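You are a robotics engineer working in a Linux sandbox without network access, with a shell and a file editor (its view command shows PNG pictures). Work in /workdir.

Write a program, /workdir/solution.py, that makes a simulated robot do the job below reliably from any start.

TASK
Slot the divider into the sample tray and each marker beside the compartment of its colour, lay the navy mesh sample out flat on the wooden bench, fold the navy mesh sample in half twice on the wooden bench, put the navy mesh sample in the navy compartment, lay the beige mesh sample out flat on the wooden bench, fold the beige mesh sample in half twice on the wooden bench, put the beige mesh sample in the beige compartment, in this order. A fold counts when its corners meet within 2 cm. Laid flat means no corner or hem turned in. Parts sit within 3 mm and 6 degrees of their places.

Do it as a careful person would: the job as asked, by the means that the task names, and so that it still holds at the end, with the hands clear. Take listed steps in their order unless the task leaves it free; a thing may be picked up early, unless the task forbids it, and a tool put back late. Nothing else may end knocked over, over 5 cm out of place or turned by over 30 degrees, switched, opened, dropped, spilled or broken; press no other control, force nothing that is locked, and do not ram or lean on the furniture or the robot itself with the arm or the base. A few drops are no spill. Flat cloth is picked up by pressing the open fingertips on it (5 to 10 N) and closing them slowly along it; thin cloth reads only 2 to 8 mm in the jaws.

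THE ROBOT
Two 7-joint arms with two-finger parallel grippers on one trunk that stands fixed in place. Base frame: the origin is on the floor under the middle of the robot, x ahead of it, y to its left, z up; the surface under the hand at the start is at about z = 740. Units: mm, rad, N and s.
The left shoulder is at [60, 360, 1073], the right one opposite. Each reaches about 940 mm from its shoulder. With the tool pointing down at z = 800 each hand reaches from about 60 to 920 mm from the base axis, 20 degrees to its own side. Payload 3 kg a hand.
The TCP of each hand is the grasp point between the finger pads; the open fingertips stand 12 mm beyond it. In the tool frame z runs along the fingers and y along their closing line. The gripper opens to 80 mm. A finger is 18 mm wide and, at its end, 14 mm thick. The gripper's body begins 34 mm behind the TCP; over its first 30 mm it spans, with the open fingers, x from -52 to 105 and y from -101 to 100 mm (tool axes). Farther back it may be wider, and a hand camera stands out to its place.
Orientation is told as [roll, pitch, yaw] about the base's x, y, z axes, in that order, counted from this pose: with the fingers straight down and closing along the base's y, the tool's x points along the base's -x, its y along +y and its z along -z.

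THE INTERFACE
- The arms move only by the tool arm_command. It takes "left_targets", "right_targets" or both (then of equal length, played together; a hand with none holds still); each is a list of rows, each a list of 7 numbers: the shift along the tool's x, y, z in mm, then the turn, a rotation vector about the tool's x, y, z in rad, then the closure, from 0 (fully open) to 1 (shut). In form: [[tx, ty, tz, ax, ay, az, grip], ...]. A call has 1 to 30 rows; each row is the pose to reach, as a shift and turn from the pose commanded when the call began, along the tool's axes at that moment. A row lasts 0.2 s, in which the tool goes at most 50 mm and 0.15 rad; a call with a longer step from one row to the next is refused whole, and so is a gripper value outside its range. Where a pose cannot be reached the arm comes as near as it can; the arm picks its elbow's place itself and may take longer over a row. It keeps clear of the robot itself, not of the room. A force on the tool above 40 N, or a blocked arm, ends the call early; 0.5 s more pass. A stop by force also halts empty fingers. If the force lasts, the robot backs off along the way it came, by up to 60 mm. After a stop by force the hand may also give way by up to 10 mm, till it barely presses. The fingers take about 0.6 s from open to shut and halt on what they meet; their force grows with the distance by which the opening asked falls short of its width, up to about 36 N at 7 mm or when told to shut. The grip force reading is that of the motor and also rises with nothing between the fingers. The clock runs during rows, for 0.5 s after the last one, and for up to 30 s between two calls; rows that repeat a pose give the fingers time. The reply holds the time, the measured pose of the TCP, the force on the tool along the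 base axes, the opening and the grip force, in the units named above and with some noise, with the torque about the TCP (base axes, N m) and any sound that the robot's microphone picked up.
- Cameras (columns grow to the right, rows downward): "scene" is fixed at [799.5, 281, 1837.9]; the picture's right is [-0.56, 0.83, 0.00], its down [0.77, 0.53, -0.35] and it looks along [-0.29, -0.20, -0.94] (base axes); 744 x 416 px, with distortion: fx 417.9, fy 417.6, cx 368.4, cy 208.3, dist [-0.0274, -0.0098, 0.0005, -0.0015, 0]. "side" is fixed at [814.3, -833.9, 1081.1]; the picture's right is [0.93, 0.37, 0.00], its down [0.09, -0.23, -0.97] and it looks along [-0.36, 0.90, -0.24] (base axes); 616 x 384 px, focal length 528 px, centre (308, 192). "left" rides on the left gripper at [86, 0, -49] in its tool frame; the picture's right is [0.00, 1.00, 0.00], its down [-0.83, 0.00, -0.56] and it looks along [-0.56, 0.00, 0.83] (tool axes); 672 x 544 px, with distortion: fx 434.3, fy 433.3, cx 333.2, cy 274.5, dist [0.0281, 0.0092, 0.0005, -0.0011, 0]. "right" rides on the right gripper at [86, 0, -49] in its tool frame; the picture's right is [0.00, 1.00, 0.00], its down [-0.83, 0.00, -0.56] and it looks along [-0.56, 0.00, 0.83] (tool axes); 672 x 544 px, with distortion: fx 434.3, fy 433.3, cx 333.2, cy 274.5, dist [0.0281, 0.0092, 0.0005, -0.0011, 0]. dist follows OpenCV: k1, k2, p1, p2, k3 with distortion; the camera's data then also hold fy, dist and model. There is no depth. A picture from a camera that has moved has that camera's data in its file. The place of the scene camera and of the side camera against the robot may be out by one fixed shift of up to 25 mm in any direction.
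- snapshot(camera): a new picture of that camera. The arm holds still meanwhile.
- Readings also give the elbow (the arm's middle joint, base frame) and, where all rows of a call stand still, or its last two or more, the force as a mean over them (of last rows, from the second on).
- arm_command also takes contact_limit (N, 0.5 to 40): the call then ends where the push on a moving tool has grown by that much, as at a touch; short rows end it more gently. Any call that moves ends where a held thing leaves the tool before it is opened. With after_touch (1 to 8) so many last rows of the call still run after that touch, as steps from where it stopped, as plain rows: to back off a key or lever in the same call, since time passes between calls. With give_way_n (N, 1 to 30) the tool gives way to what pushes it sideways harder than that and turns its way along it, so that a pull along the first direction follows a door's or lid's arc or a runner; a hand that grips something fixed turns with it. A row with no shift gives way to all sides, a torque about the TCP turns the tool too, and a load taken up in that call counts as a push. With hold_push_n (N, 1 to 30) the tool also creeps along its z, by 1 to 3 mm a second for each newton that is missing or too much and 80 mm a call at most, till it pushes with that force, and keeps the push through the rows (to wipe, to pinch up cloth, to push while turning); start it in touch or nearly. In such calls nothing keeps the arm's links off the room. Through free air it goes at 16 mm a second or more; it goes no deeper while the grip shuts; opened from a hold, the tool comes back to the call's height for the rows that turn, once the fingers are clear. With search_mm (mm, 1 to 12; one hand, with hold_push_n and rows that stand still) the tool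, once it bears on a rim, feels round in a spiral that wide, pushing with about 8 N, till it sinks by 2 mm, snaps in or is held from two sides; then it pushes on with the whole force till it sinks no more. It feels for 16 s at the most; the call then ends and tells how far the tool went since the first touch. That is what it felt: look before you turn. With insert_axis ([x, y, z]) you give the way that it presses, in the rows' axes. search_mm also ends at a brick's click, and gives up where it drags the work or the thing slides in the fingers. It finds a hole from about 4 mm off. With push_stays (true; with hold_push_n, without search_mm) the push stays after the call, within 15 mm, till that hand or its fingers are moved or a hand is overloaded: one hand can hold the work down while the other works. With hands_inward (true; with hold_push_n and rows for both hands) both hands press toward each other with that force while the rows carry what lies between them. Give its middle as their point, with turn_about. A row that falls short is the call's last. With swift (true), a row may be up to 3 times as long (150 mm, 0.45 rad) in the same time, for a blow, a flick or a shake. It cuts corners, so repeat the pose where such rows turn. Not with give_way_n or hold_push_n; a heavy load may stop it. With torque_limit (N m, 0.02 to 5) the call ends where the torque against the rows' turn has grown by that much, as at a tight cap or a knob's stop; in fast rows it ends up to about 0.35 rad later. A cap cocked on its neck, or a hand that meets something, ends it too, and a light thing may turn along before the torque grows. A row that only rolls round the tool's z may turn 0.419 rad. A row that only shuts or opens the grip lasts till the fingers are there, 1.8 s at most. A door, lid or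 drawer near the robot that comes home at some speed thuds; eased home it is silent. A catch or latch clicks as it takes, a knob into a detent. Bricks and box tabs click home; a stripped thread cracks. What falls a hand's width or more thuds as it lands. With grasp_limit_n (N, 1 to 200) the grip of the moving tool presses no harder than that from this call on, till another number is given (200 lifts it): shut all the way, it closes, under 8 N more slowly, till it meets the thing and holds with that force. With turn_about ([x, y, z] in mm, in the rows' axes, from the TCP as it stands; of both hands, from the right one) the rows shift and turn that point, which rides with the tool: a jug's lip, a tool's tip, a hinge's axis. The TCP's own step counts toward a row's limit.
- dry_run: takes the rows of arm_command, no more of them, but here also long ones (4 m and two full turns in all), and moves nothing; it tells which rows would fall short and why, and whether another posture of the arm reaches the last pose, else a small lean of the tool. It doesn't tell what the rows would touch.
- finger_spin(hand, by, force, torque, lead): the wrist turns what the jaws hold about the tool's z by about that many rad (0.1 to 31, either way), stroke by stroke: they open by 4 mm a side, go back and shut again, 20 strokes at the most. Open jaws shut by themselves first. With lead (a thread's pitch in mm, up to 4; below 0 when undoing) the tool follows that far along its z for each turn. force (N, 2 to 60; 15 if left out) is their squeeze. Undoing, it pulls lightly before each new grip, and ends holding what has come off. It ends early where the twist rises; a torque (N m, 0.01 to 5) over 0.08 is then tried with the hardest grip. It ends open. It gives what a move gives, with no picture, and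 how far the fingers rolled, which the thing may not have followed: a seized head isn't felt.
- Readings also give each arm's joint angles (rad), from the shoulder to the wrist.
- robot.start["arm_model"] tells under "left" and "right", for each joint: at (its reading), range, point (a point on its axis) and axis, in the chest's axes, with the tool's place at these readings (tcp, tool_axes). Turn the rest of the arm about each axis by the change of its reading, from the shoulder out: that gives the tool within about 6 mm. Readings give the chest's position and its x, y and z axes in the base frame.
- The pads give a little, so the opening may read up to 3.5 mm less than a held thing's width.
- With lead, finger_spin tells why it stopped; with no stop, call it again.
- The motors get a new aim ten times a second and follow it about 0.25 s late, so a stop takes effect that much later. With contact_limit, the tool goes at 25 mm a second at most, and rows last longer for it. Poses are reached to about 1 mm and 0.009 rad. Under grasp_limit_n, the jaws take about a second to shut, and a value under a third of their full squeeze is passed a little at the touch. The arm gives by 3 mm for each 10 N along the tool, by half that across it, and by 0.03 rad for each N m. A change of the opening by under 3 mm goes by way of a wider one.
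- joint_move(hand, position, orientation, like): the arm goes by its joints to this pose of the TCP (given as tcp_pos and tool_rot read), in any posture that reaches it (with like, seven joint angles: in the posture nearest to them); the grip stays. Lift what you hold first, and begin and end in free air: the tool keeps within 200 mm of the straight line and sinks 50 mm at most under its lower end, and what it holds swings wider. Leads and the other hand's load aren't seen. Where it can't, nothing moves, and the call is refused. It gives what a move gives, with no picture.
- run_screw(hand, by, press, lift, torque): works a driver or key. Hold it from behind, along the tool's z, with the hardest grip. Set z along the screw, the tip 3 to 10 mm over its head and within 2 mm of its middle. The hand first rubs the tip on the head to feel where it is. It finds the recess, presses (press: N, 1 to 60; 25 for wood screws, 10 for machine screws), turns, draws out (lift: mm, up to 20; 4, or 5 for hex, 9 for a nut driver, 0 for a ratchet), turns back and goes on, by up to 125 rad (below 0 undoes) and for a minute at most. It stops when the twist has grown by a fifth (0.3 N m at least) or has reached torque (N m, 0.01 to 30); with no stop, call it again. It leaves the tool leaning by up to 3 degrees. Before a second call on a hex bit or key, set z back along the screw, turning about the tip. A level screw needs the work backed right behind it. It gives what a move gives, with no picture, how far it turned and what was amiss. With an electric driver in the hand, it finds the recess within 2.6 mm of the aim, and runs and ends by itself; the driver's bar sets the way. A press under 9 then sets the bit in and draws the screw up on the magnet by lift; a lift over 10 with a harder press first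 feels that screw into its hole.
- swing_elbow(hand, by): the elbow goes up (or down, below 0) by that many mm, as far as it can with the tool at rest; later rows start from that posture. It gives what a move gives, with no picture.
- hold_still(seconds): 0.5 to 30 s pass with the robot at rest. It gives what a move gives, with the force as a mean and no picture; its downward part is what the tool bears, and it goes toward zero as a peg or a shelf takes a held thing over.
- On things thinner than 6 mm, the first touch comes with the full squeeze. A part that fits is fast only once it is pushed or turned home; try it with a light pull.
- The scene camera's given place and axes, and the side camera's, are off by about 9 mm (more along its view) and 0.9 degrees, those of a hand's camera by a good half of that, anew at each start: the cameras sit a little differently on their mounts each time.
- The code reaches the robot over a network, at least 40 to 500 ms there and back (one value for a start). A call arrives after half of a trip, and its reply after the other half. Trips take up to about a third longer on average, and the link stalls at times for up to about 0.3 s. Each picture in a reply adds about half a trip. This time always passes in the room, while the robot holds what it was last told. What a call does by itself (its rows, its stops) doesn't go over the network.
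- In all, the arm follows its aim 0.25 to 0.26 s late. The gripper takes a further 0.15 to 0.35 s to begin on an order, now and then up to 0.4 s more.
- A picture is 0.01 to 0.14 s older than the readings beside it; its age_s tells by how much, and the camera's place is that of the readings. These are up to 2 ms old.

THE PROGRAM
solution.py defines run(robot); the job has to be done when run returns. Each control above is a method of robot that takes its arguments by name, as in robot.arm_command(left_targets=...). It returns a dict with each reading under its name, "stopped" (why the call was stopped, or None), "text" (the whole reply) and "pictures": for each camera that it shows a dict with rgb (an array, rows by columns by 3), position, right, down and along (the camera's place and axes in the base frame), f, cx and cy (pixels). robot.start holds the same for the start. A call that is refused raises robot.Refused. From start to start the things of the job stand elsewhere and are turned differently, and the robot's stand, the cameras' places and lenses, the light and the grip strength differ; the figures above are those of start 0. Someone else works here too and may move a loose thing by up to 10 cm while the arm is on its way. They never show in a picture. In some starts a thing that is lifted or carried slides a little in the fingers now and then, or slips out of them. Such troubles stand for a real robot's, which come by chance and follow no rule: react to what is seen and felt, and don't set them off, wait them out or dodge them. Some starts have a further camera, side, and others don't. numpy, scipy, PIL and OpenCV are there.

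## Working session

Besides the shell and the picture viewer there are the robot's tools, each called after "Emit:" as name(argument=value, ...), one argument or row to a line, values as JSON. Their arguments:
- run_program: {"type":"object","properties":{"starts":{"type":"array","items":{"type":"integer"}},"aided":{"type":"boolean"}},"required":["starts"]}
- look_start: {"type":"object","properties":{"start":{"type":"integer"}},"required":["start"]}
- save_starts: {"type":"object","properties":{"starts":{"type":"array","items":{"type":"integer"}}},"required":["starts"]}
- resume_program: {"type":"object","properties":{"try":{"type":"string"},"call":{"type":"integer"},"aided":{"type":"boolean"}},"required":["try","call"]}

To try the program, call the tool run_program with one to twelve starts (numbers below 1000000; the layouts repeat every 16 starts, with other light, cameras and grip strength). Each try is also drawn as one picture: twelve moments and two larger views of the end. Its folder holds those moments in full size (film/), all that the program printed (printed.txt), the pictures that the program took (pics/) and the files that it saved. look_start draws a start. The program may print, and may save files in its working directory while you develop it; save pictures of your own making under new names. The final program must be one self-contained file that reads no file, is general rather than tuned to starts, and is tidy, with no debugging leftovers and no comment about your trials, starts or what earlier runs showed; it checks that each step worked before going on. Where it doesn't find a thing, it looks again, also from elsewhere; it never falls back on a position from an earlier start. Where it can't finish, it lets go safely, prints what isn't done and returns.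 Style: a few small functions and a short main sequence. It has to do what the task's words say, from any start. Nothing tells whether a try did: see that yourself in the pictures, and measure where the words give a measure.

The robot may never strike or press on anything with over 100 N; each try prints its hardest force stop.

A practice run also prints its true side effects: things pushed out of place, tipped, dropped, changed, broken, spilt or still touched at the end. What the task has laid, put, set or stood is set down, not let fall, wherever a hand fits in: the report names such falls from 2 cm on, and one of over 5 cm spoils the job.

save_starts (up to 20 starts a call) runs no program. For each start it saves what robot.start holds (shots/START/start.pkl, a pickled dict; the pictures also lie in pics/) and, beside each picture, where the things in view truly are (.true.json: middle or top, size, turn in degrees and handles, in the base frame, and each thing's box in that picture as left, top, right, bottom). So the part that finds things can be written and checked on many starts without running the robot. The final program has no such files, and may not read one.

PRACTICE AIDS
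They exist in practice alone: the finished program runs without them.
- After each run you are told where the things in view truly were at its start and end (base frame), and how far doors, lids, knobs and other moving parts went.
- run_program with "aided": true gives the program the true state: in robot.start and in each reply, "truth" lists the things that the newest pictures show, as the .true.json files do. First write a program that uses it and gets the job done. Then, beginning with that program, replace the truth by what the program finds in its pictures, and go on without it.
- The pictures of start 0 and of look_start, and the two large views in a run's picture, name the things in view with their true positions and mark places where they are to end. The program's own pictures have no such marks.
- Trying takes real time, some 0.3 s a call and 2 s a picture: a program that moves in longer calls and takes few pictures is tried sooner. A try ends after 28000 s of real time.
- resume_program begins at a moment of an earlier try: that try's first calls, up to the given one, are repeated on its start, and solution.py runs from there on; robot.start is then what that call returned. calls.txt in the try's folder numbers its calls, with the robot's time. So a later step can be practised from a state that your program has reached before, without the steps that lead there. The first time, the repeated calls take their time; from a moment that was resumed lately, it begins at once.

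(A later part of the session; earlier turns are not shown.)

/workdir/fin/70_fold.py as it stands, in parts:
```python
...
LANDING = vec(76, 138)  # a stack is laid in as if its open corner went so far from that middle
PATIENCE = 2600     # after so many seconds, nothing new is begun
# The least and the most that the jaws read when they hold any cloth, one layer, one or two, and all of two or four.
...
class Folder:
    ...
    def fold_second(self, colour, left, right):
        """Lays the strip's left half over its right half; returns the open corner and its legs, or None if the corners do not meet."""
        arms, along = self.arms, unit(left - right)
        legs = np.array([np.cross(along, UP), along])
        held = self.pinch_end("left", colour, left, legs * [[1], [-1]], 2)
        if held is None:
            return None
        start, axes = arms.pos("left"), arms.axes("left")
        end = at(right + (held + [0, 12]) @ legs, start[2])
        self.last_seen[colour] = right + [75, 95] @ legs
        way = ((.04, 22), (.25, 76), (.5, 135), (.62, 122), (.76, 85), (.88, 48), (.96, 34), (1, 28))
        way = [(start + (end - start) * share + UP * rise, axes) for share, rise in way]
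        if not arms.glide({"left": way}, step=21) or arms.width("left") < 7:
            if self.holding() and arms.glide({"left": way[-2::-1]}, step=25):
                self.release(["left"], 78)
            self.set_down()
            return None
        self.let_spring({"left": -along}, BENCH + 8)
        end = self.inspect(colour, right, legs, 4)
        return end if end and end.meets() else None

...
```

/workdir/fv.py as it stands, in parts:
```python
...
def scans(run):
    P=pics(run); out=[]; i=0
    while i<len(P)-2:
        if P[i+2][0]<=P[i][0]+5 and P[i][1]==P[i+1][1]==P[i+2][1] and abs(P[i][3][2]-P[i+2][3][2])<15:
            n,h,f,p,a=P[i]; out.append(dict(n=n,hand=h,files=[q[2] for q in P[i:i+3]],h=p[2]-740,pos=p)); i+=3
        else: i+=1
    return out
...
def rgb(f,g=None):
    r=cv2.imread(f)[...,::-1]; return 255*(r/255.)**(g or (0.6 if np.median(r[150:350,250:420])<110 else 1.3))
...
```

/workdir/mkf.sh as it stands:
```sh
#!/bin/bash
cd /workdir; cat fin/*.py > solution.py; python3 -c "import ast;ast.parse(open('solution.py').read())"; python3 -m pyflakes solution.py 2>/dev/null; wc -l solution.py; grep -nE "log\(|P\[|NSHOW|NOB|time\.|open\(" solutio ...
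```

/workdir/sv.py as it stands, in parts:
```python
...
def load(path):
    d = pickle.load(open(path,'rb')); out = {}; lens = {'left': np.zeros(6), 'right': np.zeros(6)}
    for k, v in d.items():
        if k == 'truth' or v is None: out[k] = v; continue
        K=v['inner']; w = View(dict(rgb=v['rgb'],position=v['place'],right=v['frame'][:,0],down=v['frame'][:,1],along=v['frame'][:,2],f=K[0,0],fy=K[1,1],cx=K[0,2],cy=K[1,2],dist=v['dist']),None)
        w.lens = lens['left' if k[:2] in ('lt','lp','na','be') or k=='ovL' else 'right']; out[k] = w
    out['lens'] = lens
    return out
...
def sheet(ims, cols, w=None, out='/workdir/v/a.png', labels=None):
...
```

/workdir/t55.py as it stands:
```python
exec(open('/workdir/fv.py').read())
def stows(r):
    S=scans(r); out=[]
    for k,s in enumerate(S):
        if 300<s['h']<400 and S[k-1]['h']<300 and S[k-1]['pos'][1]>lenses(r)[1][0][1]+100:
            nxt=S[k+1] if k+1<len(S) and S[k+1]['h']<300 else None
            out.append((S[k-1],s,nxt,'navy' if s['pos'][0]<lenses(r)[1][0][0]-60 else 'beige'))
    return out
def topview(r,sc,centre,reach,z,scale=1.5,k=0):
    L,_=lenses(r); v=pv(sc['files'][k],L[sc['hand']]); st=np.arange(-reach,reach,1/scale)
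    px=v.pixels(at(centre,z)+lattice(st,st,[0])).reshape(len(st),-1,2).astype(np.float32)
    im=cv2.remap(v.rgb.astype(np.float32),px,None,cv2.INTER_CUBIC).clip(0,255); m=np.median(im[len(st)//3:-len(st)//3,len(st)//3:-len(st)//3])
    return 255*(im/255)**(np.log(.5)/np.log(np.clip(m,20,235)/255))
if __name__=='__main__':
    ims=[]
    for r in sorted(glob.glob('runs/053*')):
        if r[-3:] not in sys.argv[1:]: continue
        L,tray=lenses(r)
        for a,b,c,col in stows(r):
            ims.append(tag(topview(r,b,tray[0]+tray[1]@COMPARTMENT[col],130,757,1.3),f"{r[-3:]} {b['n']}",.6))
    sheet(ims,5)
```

Emit:
run_program(
  starts=[508,524,556,572,511,543,559,575,533,517,549,588],
)

```text
start 508: the program crashed; ended at 382 s after 233 calls; force stops 0; side effects: none; picture: runs/055_start508/film.png
truly, at the start (base frame, mm): tray divider middle [865.0, -23.0, 767.0], turned -94.0 degrees; navy marker middle [814.0, -89.0, 770.0], turned 162.0 degrees; beige marker middle [769.0, 72.0, 765.0], turned 142.0 degrees; navy mesh sample middle [506.0, 357.0, 756.0]; wooden bench top [773.0, -210.0, 740.0], turned -90.0 degrees; navy compartment top [553.0, -319.0, 746.0], turned -90.0 degrees; beige mesh sample middle [851.0, 387.0, 756.0]; beige compartment top [753.0, -319.0, 746.0], turned -90.0 degrees; sample tray middle [653.0, -350.0, 755.0], turned -90.0 degrees
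truly, at the end (base frame, mm): tray divider middle [865.0, -23.0, 767.0], turned -94.0 degrees; navy marker middle [551.0, -468.0, 777.0], turned 90.0 degrees; beige marker middle [751.0, 62.0, 747.0], turned 143.0 degrees; navy mesh sample middle [551.0, -305.0, 756.0]; wooden bench top [773.0, -210.0, 740.0], turned -90.0 degrees; navy compartment top [552.0, -317.0, 746.0], turned -90.0 degrees; beige mesh sample middle [851.0, 387.0, 756.0]; beige compartment top [752.0, -318.0, 746.0], turned -90.0 degrees; sample tray middle [652.0, -349.0, 755.0], turned -90.0 degrees
dev time limit

start 524: the program crashed; ended at 403 s after 215 calls; force stops 0; side effects: none; picture: runs/055_start524/film.png
truly, at the start (base frame, mm): tray divider middle [865.0, -23.0, 767.0], turned -94.0 degrees; navy marker middle [814.0, -89.0, 770.0], turned 162.0 degrees; beige marker middle [769.0, 72.0, 765.0], turned 142.0 degrees; navy mesh sample middle [506.0, 357.0, 756.0]; wooden bench top [773.0, -210.0, 740.0], turned -90.0 degrees; navy compartment top [553.0, -319.0, 746.0], turned -90.0 degrees; beige mesh sample middle [851.0, 387.0, 756.0]; beige compartment top [753.0, -319.0, 746.0], turned -90.0 degrees; sample tray middle [653.0, -350.0, 755.0], turned -90.0 degrees; divider rest middle [835.0, -21.0, 749.0], turned -94.0 degrees
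truly, at the end (base frame, mm): tray divider middle [865.0, -23.0, 767.0], turned -94.0 degrees; navy marker middle [551.0, -469.0, 777.0], turned 90.0 degrees; beige marker middle [751.0, 55.0, 747.0], turned 137.0 degrees; navy mesh sample middle [569.0, -6.0, 750.0]; wooden bench top [773.0, -210.0, 740.0], turned -90.0 degrees; navy compartment top [552.0, -318.0, 746.0], turned -90.0 degrees; beige mesh sample middle [851.0, 387.0, 756.0]; beige compartment top [752.0, -319.0, 746.0], turned -90.0 degrees; divider rest middle [835.0, -21.0, 749.0], turned -94.0 degrees; sample tray middle [652.0, -349.0, 755.0], turned -90.0 degrees
dev time limit

start 556: the program crashed; ended at 407 s after 200 calls; force stops 0; side effects: sample navy is still touched; picture: runs/055_start556/film.png
truly, at the start (base frame, mm): tray divider middle [865.0, -23.0, 767.0], turned -94.0 degrees; navy marker middle [814.0, -89.0, 770.0], turned 162.0 degrees; beige marker middle [769.0, 72.0, 765.0], turned 142.0 degrees; navy mesh sample middle [506.0, 357.0, 756.0]; wooden bench top [773.0, -210.0, 740.0], turned -90.0 degrees; navy compartment top [553.0, -319.0, 746.0], turned -90.0 degrees; beige mesh sample middle [851.0, 387.0, 756.0]; beige compartment top [753.0, -319.0, 746.0], turned -90.0 degrees; sample tray middle [653.0, -350.0, 755.0], turned -90.0 degrees; divider rest middle [835.0, -21.0, 749.0], turned -94.0 degrees
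truly, at the end (base frame, mm): tray divider middle [865.0, -23.0, 767.0], turned -94.0 degrees; navy marker middle [550.0, -465.0, 777.0], turned 90.0 degrees; beige marker middle [769.0, 72.0, 765.0], turned 142.0 degrees; navy mesh sample middle [549.0, -335.0, 779.0]; wooden bench top [773.0, -210.0, 740.0], turned -90.0 degrees; navy compartment top [551.0, -314.0, 746.0], turned -91.0 degrees; beige mesh sample middle [851.0, 387.0, 756.0]; beige compartment top [751.0, -317.0, 746.0], turned -91.0 degrees; sample tray middle [651.0, -347.0, 755.0], turned -91.0 degrees
dev time limit

start 572: the program crashed; ended at 416 s after 197 calls; force stops 0; side effects: sample navy is still touched; picture: runs/055_start572/film.png
truly, at the start (base frame, mm): tray divider middle [865.0, -23.0, 767.0], turned -94.0 degrees; navy marker middle [814.0, -89.0, 770.0], turned 162.0 degrees; beige marker middle [769.0, 72.0, 765.0], turned 142.0 degrees; navy mesh sample middle [506.0, 357.0, 756.0]; wooden bench top [773.0, -210.0, 740.0], turned -90.0 degrees; navy compartment top [553.0, -319.0, 746.0], turned -90.0 degrees; beige mesh sample middle [851.0, 387.0, 756.0]; beige compartment top [753.0, -319.0, 746.0], turned -90.0 degrees; sample tray middle [653.0, -350.0, 755.0], turned -90.0 degrees
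truly, at the end (base frame, mm): tray divider middle [865.0, -23.0, 767.0], turned -94.0 degrees; navy marker middle [814.0, -89.0, 770.0], turned 162.0 degrees; beige marker middle [748.0, 58.0, 747.0], turned 134.0 degrees; navy mesh sample middle [611.0, 98.0, 778.0]; wooden bench top [773.0, -210.0, 740.0], turned -90.0 degrees; navy compartment top [553.0, -319.0, 746.0], turned -90.0 degrees; beige mesh sample middle [851.0, 387.0, 756.0]; beige compartment top [753.0, -319.0, 746.0], turned -90.0 degrees; divider rest middle [835.0, -21.0, 749.0], turned -94.0 degrees; sample tray middle [653.0, -350.0, 755.0], turned -90.0 degrees
dev time limit

start 511: the program crashed; ended at 394 s after 241 calls; force stops 0; side effects: sample navy is still touched; picture: runs/055_start511/film.png
truly, at the start (base frame, mm): tray divider middle [821.0, -84.0, 767.0], turned -101.0 degrees; navy marker middle [765.0, -92.0, 770.0], turned 102.0 degrees; beige marker middle [747.0, 95.0, 761.0], turned -148.0 degrees; navy mesh sample middle [456.0, 306.0, 756.0]; wooden bench top [723.0, -260.0, 740.0], turned -90.0 degrees; navy compartment top [503.0, -369.0, 746.0], turned -90.0 degrees; beige mesh sample middle [791.0, 328.0, 756.0]; beige compartment top [703.0, -369.0, 746.0], turned -90.0 degrees; sample tray middle [603.0, -400.0, 755.0], turned -90.0 degrees; divider rest middle [792.0, -78.0, 749.0], turned -101.0 degrees
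truly, at the end (base frame, mm): tray divider middle [821.0, -84.0, 767.0], turned -101.0 degrees; navy marker middle [501.0, -517.0, 777.0], turned 90.0 degrees; beige marker middle [747.0, 95.0, 761.0], turned -148.0 degrees; navy mesh sample middle [504.0, -360.0, 756.0]; wooden bench top [723.0, -260.0, 740.0], turned -90.0 degrees; navy compartment top [502.0, -367.0, 746.0], turned -90.0 degrees; beige mesh sample middle [791.0, 328.0, 756.0]; beige compartment top [702.0, -368.0, 746.0], turned -90.0 degrees; sample tray middle [601.0, -398.0, 755.0], turned -90.0 degrees; divider rest middle [792.0, -78.0, 749.0], turned -101.0 degrees
dev time limit

start 543: the program crashed; ended at 378 s after 204 calls; force stops 0; side effects: none; picture: runs/055_start543/film.png
truly, at the start (base frame, mm): tray divider middle [821.0, -83.0, 767.0], turned -101.0 degrees; navy marker middle [765.0, -91.0, 770.0], turned 102.0 degrees; beige marker middle [747.0, 95.0, 761.0], turned -148.0 degrees; navy mesh sample middle [456.0, 307.0, 756.0]; wooden bench top [723.0, -260.0, 740.0], turned -90.0 degrees; navy compartment top [503.0, -369.0, 746.0], turned -90.0 degrees; beige mesh sample middle [791.0, 328.0, 756.0]; beige compartment top [703.0, -369.0, 746.0], turned -90.0 degrees; sample tray middle [603.0, -400.0, 755.0], turned -90.0 degrees; divider rest middle [792.0, -77.0, 749.0], turned -101.0 degrees
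truly, at the end (base frame, mm): tray divider middle [821.0, -83.0, 767.0], turned -101.0 degrees; navy marker middle [501.0, -518.0, 777.0], turned 90.0 degrees; beige marker middle [747.0, 95.0, 761.0], turned -148.0 degrees; navy mesh sample middle [507.0, -55.0, 755.0]; wooden bench top [723.0, -260.0, 740.0], turned -90.0 degrees; navy compartment top [502.0, -368.0, 746.0], turned -90.0 degrees; beige mesh sample middle [791.0, 328.0, 756.0]; beige compartment top [702.0, -368.0, 746.0], turned -90.0 degrees; sample tray middle [601.0, -399.0, 755.0], turned -90.0 degrees; divider rest middle [792.0, -77.0, 749.0], turned -101.0 degrees
dev time limit

start 559: the program crashed; ended at 410 s after 197 calls; force stops 0; side effects: sample navy is still touched; picture: runs/055_start559/film.png
truly, at the start (base frame, mm): tray divider middle [821.0, -83.0, 767.0], turned -101.0 degrees; navy marker middle [765.0, -91.0, 770.0], turned 102.0 degrees; beige marker middle [747.0, 95.0, 761.0], turned -148.0 degrees; navy mesh sample middle [456.0, 307.0, 756.0]; wooden bench top [723.0, -260.0, 740.0], turned -90.0 degrees; navy compartment top [503.0, -369.0, 746.0], turned -90.0 degrees; beige mesh sample middle [791.0, 328.0, 756.0]; beige compartment top [703.0, -369.0, 746.0], turned -90.0 degrees; sample tray middle [603.0, -400.0, 755.0], turned -90.0 degrees; divider rest middle [792.0, -77.0, 749.0], turned -101.0 degrees
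truly, at the end (base frame, mm): tray divider middle [821.0, -83.0, 767.0], turned -101.0 degrees; navy marker middle [765.0, -91.0, 770.0], turned 102.0 degrees; beige marker middle [747.0, 95.0, 761.0], turned -148.0 degrees; navy mesh sample middle [500.0, -381.0, 758.0]; wooden bench top [723.0, -260.0, 740.0], turned -90.0 degrees; navy compartment top [503.0, -369.0, 746.0], turned -90.0 degrees; beige mesh sample middle [791.0, 328.0, 756.0]; beige compartment top [703.0, -369.0, 746.0], turned -90.0 degrees; sample tray middle [603.0, -400.0, 755.0], turned -90.0 degrees
dev time limit

start 575: the program crashed; ended at 354 s after 188 calls; force stops 0; side effects: sample navy is still touched; picture: runs/055_start575/film.png
truly, at the start (base frame, mm): tray divider middle [821.0, -83.0, 767.0], turned -101.0 degrees; navy marker middle [765.0, -91.0, 770.0], turned 102.0 degrees; beige marker middle [747.0, 95.0, 761.0], turned -148.0 degrees; navy mesh sample middle [456.0, 307.0, 756.0]; wooden bench top [723.0, -260.0, 740.0], turned -90.0 degrees; navy compartment top [503.0, -369.0, 746.0], turned -90.0 degrees; beige mesh sample middle [791.0, 328.0, 756.0]; beige compartment top [703.0, -369.0, 746.0], turned -90.0 degrees; sample tray middle [603.0, -400.0, 755.0], turned -90.0 degrees; divider rest middle [792.0, -77.0, 749.0], turned -101.0 degrees
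truly, at the end (base frame, mm): tray divider middle [821.0, -83.0, 767.0], turned -101.0 degrees; navy marker middle [765.0, -91.0, 770.0], turned 102.0 degrees; beige marker middle [749.0, 97.0, 761.0], turned -149.0 degrees; navy mesh sample middle [496.0, -329.0, 829.0]; wooden bench top [723.0, -260.0, 740.0], turned -90.0 degrees; navy compartment top [503.0, -369.0, 746.0], turned -90.0 degrees; beige mesh sample middle [791.0, 328.0, 756.0]; beige compartment top [703.0, -369.0, 746.0], turned -90.0 degrees; sample tray middle [603.0, -400.0, 755.0], turned -90.0 degrees; divider rest middle [792.0, -77.0, 749.0], turned -101.0 degrees
dev time limit

start 533: the program crashed; ended at 388 s after 206 calls; force stops 0; side effects: sample navy is still touched; picture: runs/055_start533/film.png
truly, at the start (base frame, mm): tray divider middle [758.0, -1.0, 767.0], turned -94.0 degrees; navy marker middle [673.0, -81.0, 770.0], turned -8.0 degrees; beige marker middle [709.0, 123.0, 770.0], turned -82.0 degrees; navy mesh sample middle [406.0, 357.0, 756.0]; wooden bench top [673.0, -210.0, 740.0], turned -90.0 degrees; navy compartment top [453.0, -319.0, 746.0], turned -90.0 degrees; beige mesh sample middle [724.0, 351.0, 756.0]; beige compartment top [653.0, -319.0, 746.0], turned -90.0 degrees; sample tray middle [553.0, -350.0, 755.0], turned -90.0 degrees; divider rest middle [728.0, 1.0, 749.0], turned -94.0 degrees
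truly, at the end (base frame, mm): tray divider middle [758.0, -1.0, 767.0], turned -94.0 degrees; navy marker middle [665.0, -80.0, 769.0], turned -6.0 degrees; beige marker middle [709.0, 123.0, 770.0], turned -82.0 degrees; navy mesh sample middle [457.0, -293.0, 759.0]; wooden bench top [673.0, -210.0, 740.0], turned -90.0 degrees; navy compartment top [453.0, -319.0, 746.0], turned -90.0 degrees; beige mesh sample middle [724.0, 351.0, 756.0]; beige compartment top [653.0, -319.0, 746.0], turned -90.0 degrees; sample tray middle [553.0, -350.0, 755.0], turned -90.0 degrees; divider rest middle [728.0, 1.0, 749.0], turned -94.0 degrees
dev time limit

start 517: the program crashed; ended at 354 s after 206 calls; force stops 0; side effects: sample navy is still touched; picture: runs/055_start517/film.png
truly, at the start (base frame, mm): tray divider middle [758.0, -1.0, 767.0], turned -94.0 degrees; navy marker middle [673.0, -82.0, 770.0], turned -8.0 degrees; beige marker middle [709.0, 122.0, 770.0], turned -82.0 degrees; navy mesh sample middle [406.0, 356.0, 756.0]; wooden bench top [673.0, -210.0, 740.0], turned -90.0 degrees; navy compartment top [453.0, -319.0, 746.0], turned -90.0 degrees; beige mesh sample middle [724.0, 351.0, 756.0]; beige compartment top [653.0, -319.0, 746.0], turned -90.0 degrees; sample tray middle [553.0, -350.0, 755.0], turned -90.0 degrees; divider rest middle [728.0, 1.0, 749.0], turned -94.0 degrees
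truly, at the end (base frame, mm): tray divider middle [758.0, -1.0, 767.0], turned -94.0 degrees; navy marker middle [665.0, -81.0, 769.0], turned -7.0 degrees; beige marker middle [709.0, 122.0, 770.0], turned -82.0 degrees; navy mesh sample middle [452.0, -294.0, 760.0]; wooden bench top [673.0, -210.0, 740.0], turned -90.0 degrees; navy compartment top [453.0, -319.0, 746.0], turned -90.0 degrees; beige mesh sample middle [724.0, 351.0, 756.0]; beige compartment top [653.0, -319.0, 746.0], turned -90.0 degrees; sample tray middle [553.0, -350.0, 755.0], turned -90.0 degrees; divider rest middle [728.0, 1.0, 749.0], turned -94.0 degrees
dev time limit

start 549: the program crashed; ended at 384 s after 213 calls; force stops 0; side effects: sample navy is still touched; picture: runs/055_start549/film.png
truly, at the start (base frame, mm): tray divider middle [758.0, -1.0, 767.0], turned -94.0 degrees; navy marker middle [673.0, -81.0, 770.0], turned -8.0 degrees; beige marker middle [709.0, 123.0, 770.0], turned -82.0 degrees; navy mesh sample middle [406.0, 357.0, 756.0]; wooden bench top [673.0, -210.0, 740.0], turned -90.0 degrees; navy compartment top [453.0, -319.0, 746.0], turned -90.0 degrees; beige mesh sample middle [724.0, 351.0, 756.0]; beige compartment top [653.0, -319.0, 746.0], turned -90.0 degrees; sample tray middle [553.0, -350.0, 755.0], turned -90.0 degrees; divider rest middle [728.0, 1.0, 749.0], turned -94.0 degrees
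truly, at the end (base frame, mm): tray divider middle [758.0, -1.0, 767.0], turned -94.0 degrees; navy marker middle [665.0, -80.0, 769.0], turned -6.0 degrees; beige marker middle [709.0, 123.0, 770.0], turned -82.0 degrees; navy mesh sample middle [487.0, 91.0, 839.0]; wooden bench top [673.0, -210.0, 740.0], turned -90.0 degrees; navy compartment top [453.0, -319.0, 746.0], turned -90.0 degrees; beige mesh sample middle [724.0, 351.0, 756.0]; beige compartment top [653.0, -319.0, 746.0], turned -90.0 degrees; divider rest middle [728.0, 1.0, 749.0], turned -94.0 degrees
dev time limit

start 588: the program crashed; ended at 388 s after 214 calls; force stops 0; side effects: none; picture: runs/055_start588/film.png
truly, at the start (base frame, mm): tray divider middle [865.0, -23.0, 767.0], turned -94.0 degrees; navy marker middle [814.0, -89.0, 770.0], turned 162.0 degrees; beige marker middle [769.0, 72.0, 765.0], turned 142.0 degrees; navy mesh sample middle [506.0, 357.0, 756.0]; wooden bench top [773.0, -210.0, 740.0], turned -90.0 degrees; navy compartment top [553.0, -319.0, 746.0], turned -90.0 degrees; beige mesh sample middle [851.0, 387.0, 756.0]; beige compartment top [753.0, -319.0, 746.0], turned -90.0 degrees; sample tray middle [653.0, -350.0, 755.0], turned -90.0 degrees; divider rest middle [835.0, -21.0, 749.0], turned -94.0 degrees
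truly, at the end (base frame, mm): tray divider middle [865.0, -23.0, 767.0], turned -94.0 degrees; navy marker middle [814.0, -89.0, 770.0], turned 162.0 degrees; beige marker middle [769.0, 72.0, 765.0], turned 142.0 degrees; navy mesh sample middle [557.0, -311.0, 756.0]; wooden bench top [773.0, -210.0, 740.0], turned -90.0 degrees; navy compartment top [553.0, -319.0, 746.0], turned -90.0 degrees; beige mesh sample middle [851.0, 387.0, 756.0]; beige compartment top [753.0, -319.0, 746.0], turned -90.0 degrees; sample tray middle [653.0, -350.0, 755.0], turned -90.0 degrees; divider rest middle [835.0, -21.0, 749.0], turned -94.0 degrees
dev time limit
```

```bash
cd /workdir; ./mkf.sh; for d in runs/055_start*; do echo $d; grep -h -E "^SH|TROUBLE|CRASH|^oblique" -A0 $d/log.txt | grep -v -E "^--|2 layers" | sed 's/^SH//; s/The navy sample in//' | cut -c1-170; done
```

```text
1987 solution.py
runs/055_start508
 The navy sample lies flat.
  4 layers: corners 12 mm apart, hump 11 mm.
 STACK [-2.0, 9.0] 826
 see 1 x -86.0 73.0 y -123.0 62.0 -3 True [-6, 31, 35, 37, 31, 20, 15, 14, 17, 21, 26, 29, 12, -6, -6, -6]
 see 2 x -77.0 81.0 y -84.0 108.0 -4 True [-6, -6, -6, 7, 14, 14, 15, 15, 14, 13, 14, 15, 19, 25, 30, 30]
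  4 layers: corners 12 mm apart, hump 5 mm.
 RESULT True [-0.0, 12.0] 1071
oblique 1
runs/055_start511
 The navy sample lies flat.
  4 layers: corners 10 mm apart, hump 4 mm.
 STACK [-3.0, 7.0] 791
 see 1 x -88.0 89.0 y -121.0 70.0 7 True [34, 33, 34, 31, 22, 15, 14, 14, 18, 23, 28, 30, -6, -6, -6, -6]
 see 2 x -85.0 93.0 y -92.0 109.0 8 True [-6, -6, -6, 14, 13, 14, 14, 13, 12, 13, 14, 17, 22, 27, 28, -6]
  4 layers: corners 7 mm apart, hump 2 mm.
 RESULT True [-1.0, 7.0] 1051
oblique 1
runs/055_start517
 The navy sample lies flat.
  4 layers: corners 10 mm apart, hump 8 mm.
 STACK [-2.0, 7.0] 733
 see 1 x -77.0 76.0 y -119.0 60.0 -1 True [35, 39, 39, 35, 25, 15, 13, 13, 16, 21, 27, 30, -2, -6, -6, -6]
 see 2 x -73.0 79.0 y -80.0 111.0 0 True [-6, -6, -6, 9, 14, 14, 15, 15, 13, 13, 14, 15, 19, 25, 29, 29]
  4 layers: corners 12 mm apart, hump 2 mm.
 RESULT True [0.0, 12.0] 1034
oblique 1
runs/055_start524
 The navy sample lies flat.
  4 layers: corners 11 mm apart, hump 14 mm.
 STACK [-2.0, 9.0] 1070
runs/055_start533
 The navy sample lies flat.
  4 layers: corners 10 mm apart, hump 5 mm.
 STACK [2.0, 9.0] 714
 see 1 x -75.0 83.0 y -121.0 66.0 -3 True [25, 21, 19, 19, 18, 14, 12, 12, 14, 17, 23, 27, 24, -6, -6, -6]
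 see 2 x -72.0 87.0 y -79.0 109.0 -2 True [-6, -6, -6, 8, 13, 15, 16, 15, 13, 12, 13, 14, 18, 23, 28, 26]
  4 layers: corners 12 mm apart, hump 3 mm.
 RESULT True [2.0, 12.0] 998
oblique 1
runs/055_start543
 The navy sample lies flat.
  4 layers: corners 21 mm apart, hump 7 mm.
 STACK None 872
runs/055_start549
 The navy sample lies flat.
  4 layers: corners 18 mm apart, hump 9 mm.
 STACK None 952
runs/055_start556
 The navy sample lies flat.
  4 layers: corners 12 mm apart, hump 9 mm.
 STACK [-1.0, 11.0] 935
runs/055_start559
 The navy sample lies flat.
  4 layers: corners 9 mm apart, hump 7 mm.
 STACK [-1.0, 8.0] 751
 see 1 x -75.0 82.0 y -123.0 58.0 -3 True [-6, 15, 28, 37, 34, 26, 20, 17, 17, 23, 28, 28, -6, -6, -6, -6]
 see 2 x -77.0 84.0 y -74.0 110.0 -2 True [-6, -6, -6, -6, 12, 15, 23, 27, 22, 17, 16, 16, 19, 25, 29, 27]
  4 layers: corners 10 mm apart, hump 13 mm.
runs/055_start572
 The navy sample lies flat.
runs/055_start575
 The navy sample lies flat.
  4 layers: corners 9 mm apart, hump 5 mm.
 STACK [-4.0, 4.0] 970
runs/055_start588
 The navy sample lies flat.
  4 layers: corners 13 mm apart, hump 7 mm.
 STACK [10.0, 9.0] 774
 see 1 x -75.0 82.0 y -128.0 59.0 0 True [25, 36, 43, 42, 31, 21, 18, 17, 20, 24, 28, 25, -6, -6, -6, -6]
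 see 2 x -72.0 84.0 y -86.0 107.0 2 True [-6, -6, -6, 13, 14, 14, 15, 15, 13, 14, 16, 18, 22, 27, 30, -6]
  4 layers: corners 15 mm apart, hump 2 mm.
 RESULT True [5.0, 14.0] 1055
oblique 1
```

```bash
cd /workdir; cat > t66.py <<'E'
exec(open('/workdir/t55.py').read().split("if __name")[0])
ims=[]
for f in sorted(glob.glob('runs/055*/ob01.pkl')):
    r=pickle.load(open(f,'rb'))['rgb'][40:400,130:530]; m=np.median(r); ims.append(tag(255*(r/255.)**(np.log(.45)/np.log(m/255)),f[14:17],.6))
for k in (543,549):
    r=f'runs/055_start{k}'
    for s in [s for s in scans(r) if s['h']<300][1:3]:
        ims.append(tag(rgb(s['files'][0])[40:400,130:530].copy(),f"{k} {s['n']}",.6))
sheet(ims,5)
E
python3 t66.py; grep -h layers runs/055_start{543,549}/log.txt; tail -8 runs/055_start559/log.txt | cut -c1-200
```

```text
SH The navy sample in 2 layers: corners 5 mm apart, hump 6 mm.
SH The navy sample in 2 layers: corners 9 mm apart, hump 4 mm.
SH The navy sample in 4 layers: corners 21 mm apart, hump 7 mm.
SH The navy sample in 2 layers: corners 14 mm apart, hump 6 mm.
SH The navy sample in 2 layers: corners 8 mm apart, hump 5 mm.
SH The navy sample in 4 layers: corners 18 mm apart, hump 9 mm.
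  #191 snap right
SH The navy sample in 4 layers: corners 10 mm apart, hump 13 mm.
  #192 joint 3s t=399  r [459.0, -411.3, 920.2] f[0.0, -0.2, 0.6] w80.0
  #193 arm_c 2s t=401  r [459.0, -412.2, 822.9] f[-1.0, 0.4, -0.3] w80.0
  #194 arm_c 2s t=402  r [459.1, -412.1, 822.8] f[-0.8, 0.1, 0.5] w10.2
  #195 arm_c 8s t=406  r [458.6, -410.3, 770.8] f[0.2, 0.1, 2.9] w10.1
  #196 arm_c 11s t=407  r [458.7, -410.6, 770.5] f[-0.3, 0.2, 3.1] w10.1
  #197 arm_c 17s t=410  r [458.5, -448.7, 769.5] f[-0.1, 1.1, 4.2] w10.5
```

View /workdir/v/a.png

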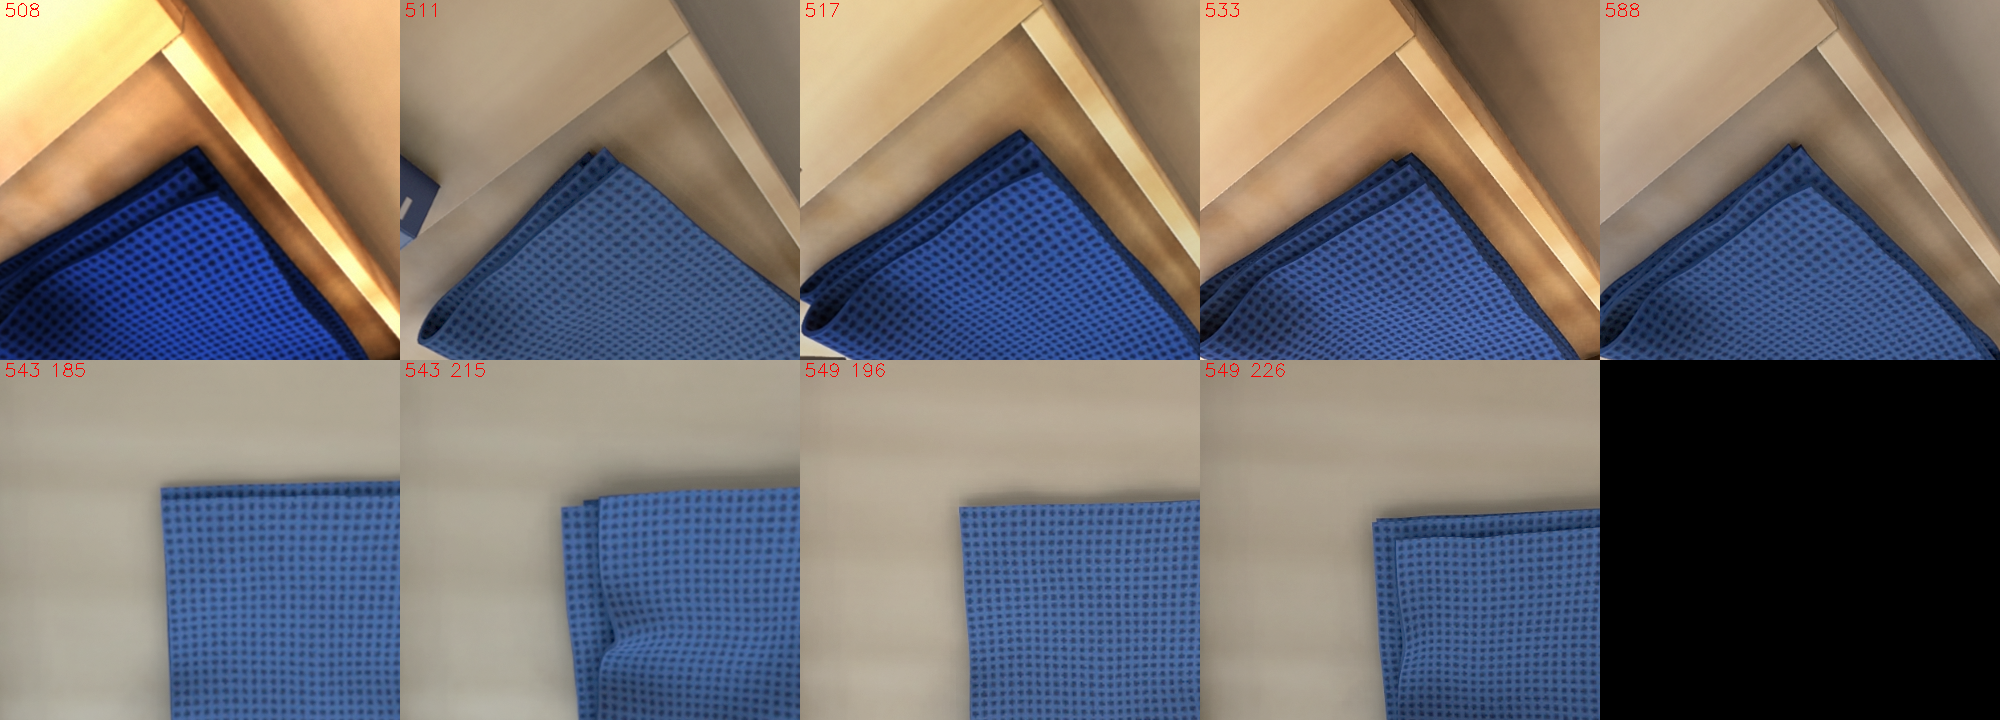

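```bash
cd /workdir; sed -i 's/(held + \[0, 12\])/(held + [0, 9])/; s/^PATIENCE = 2600 /PATIENCE = 2100 /' fin/70_fold.py; ./mkf.sh; python3 -m py_compile solution.py; grep -n -E "PATIENCE =|held \+ \[0|in_compartment|humped" solution.py; cp -r fin fin_056
```

```text
1987 solution.py
1310:PATIENCE = 2100     # after so many seconds, nothing new is begun
1876:        end = at(right + (held + [0, 9]) @ legs, start[2])
```

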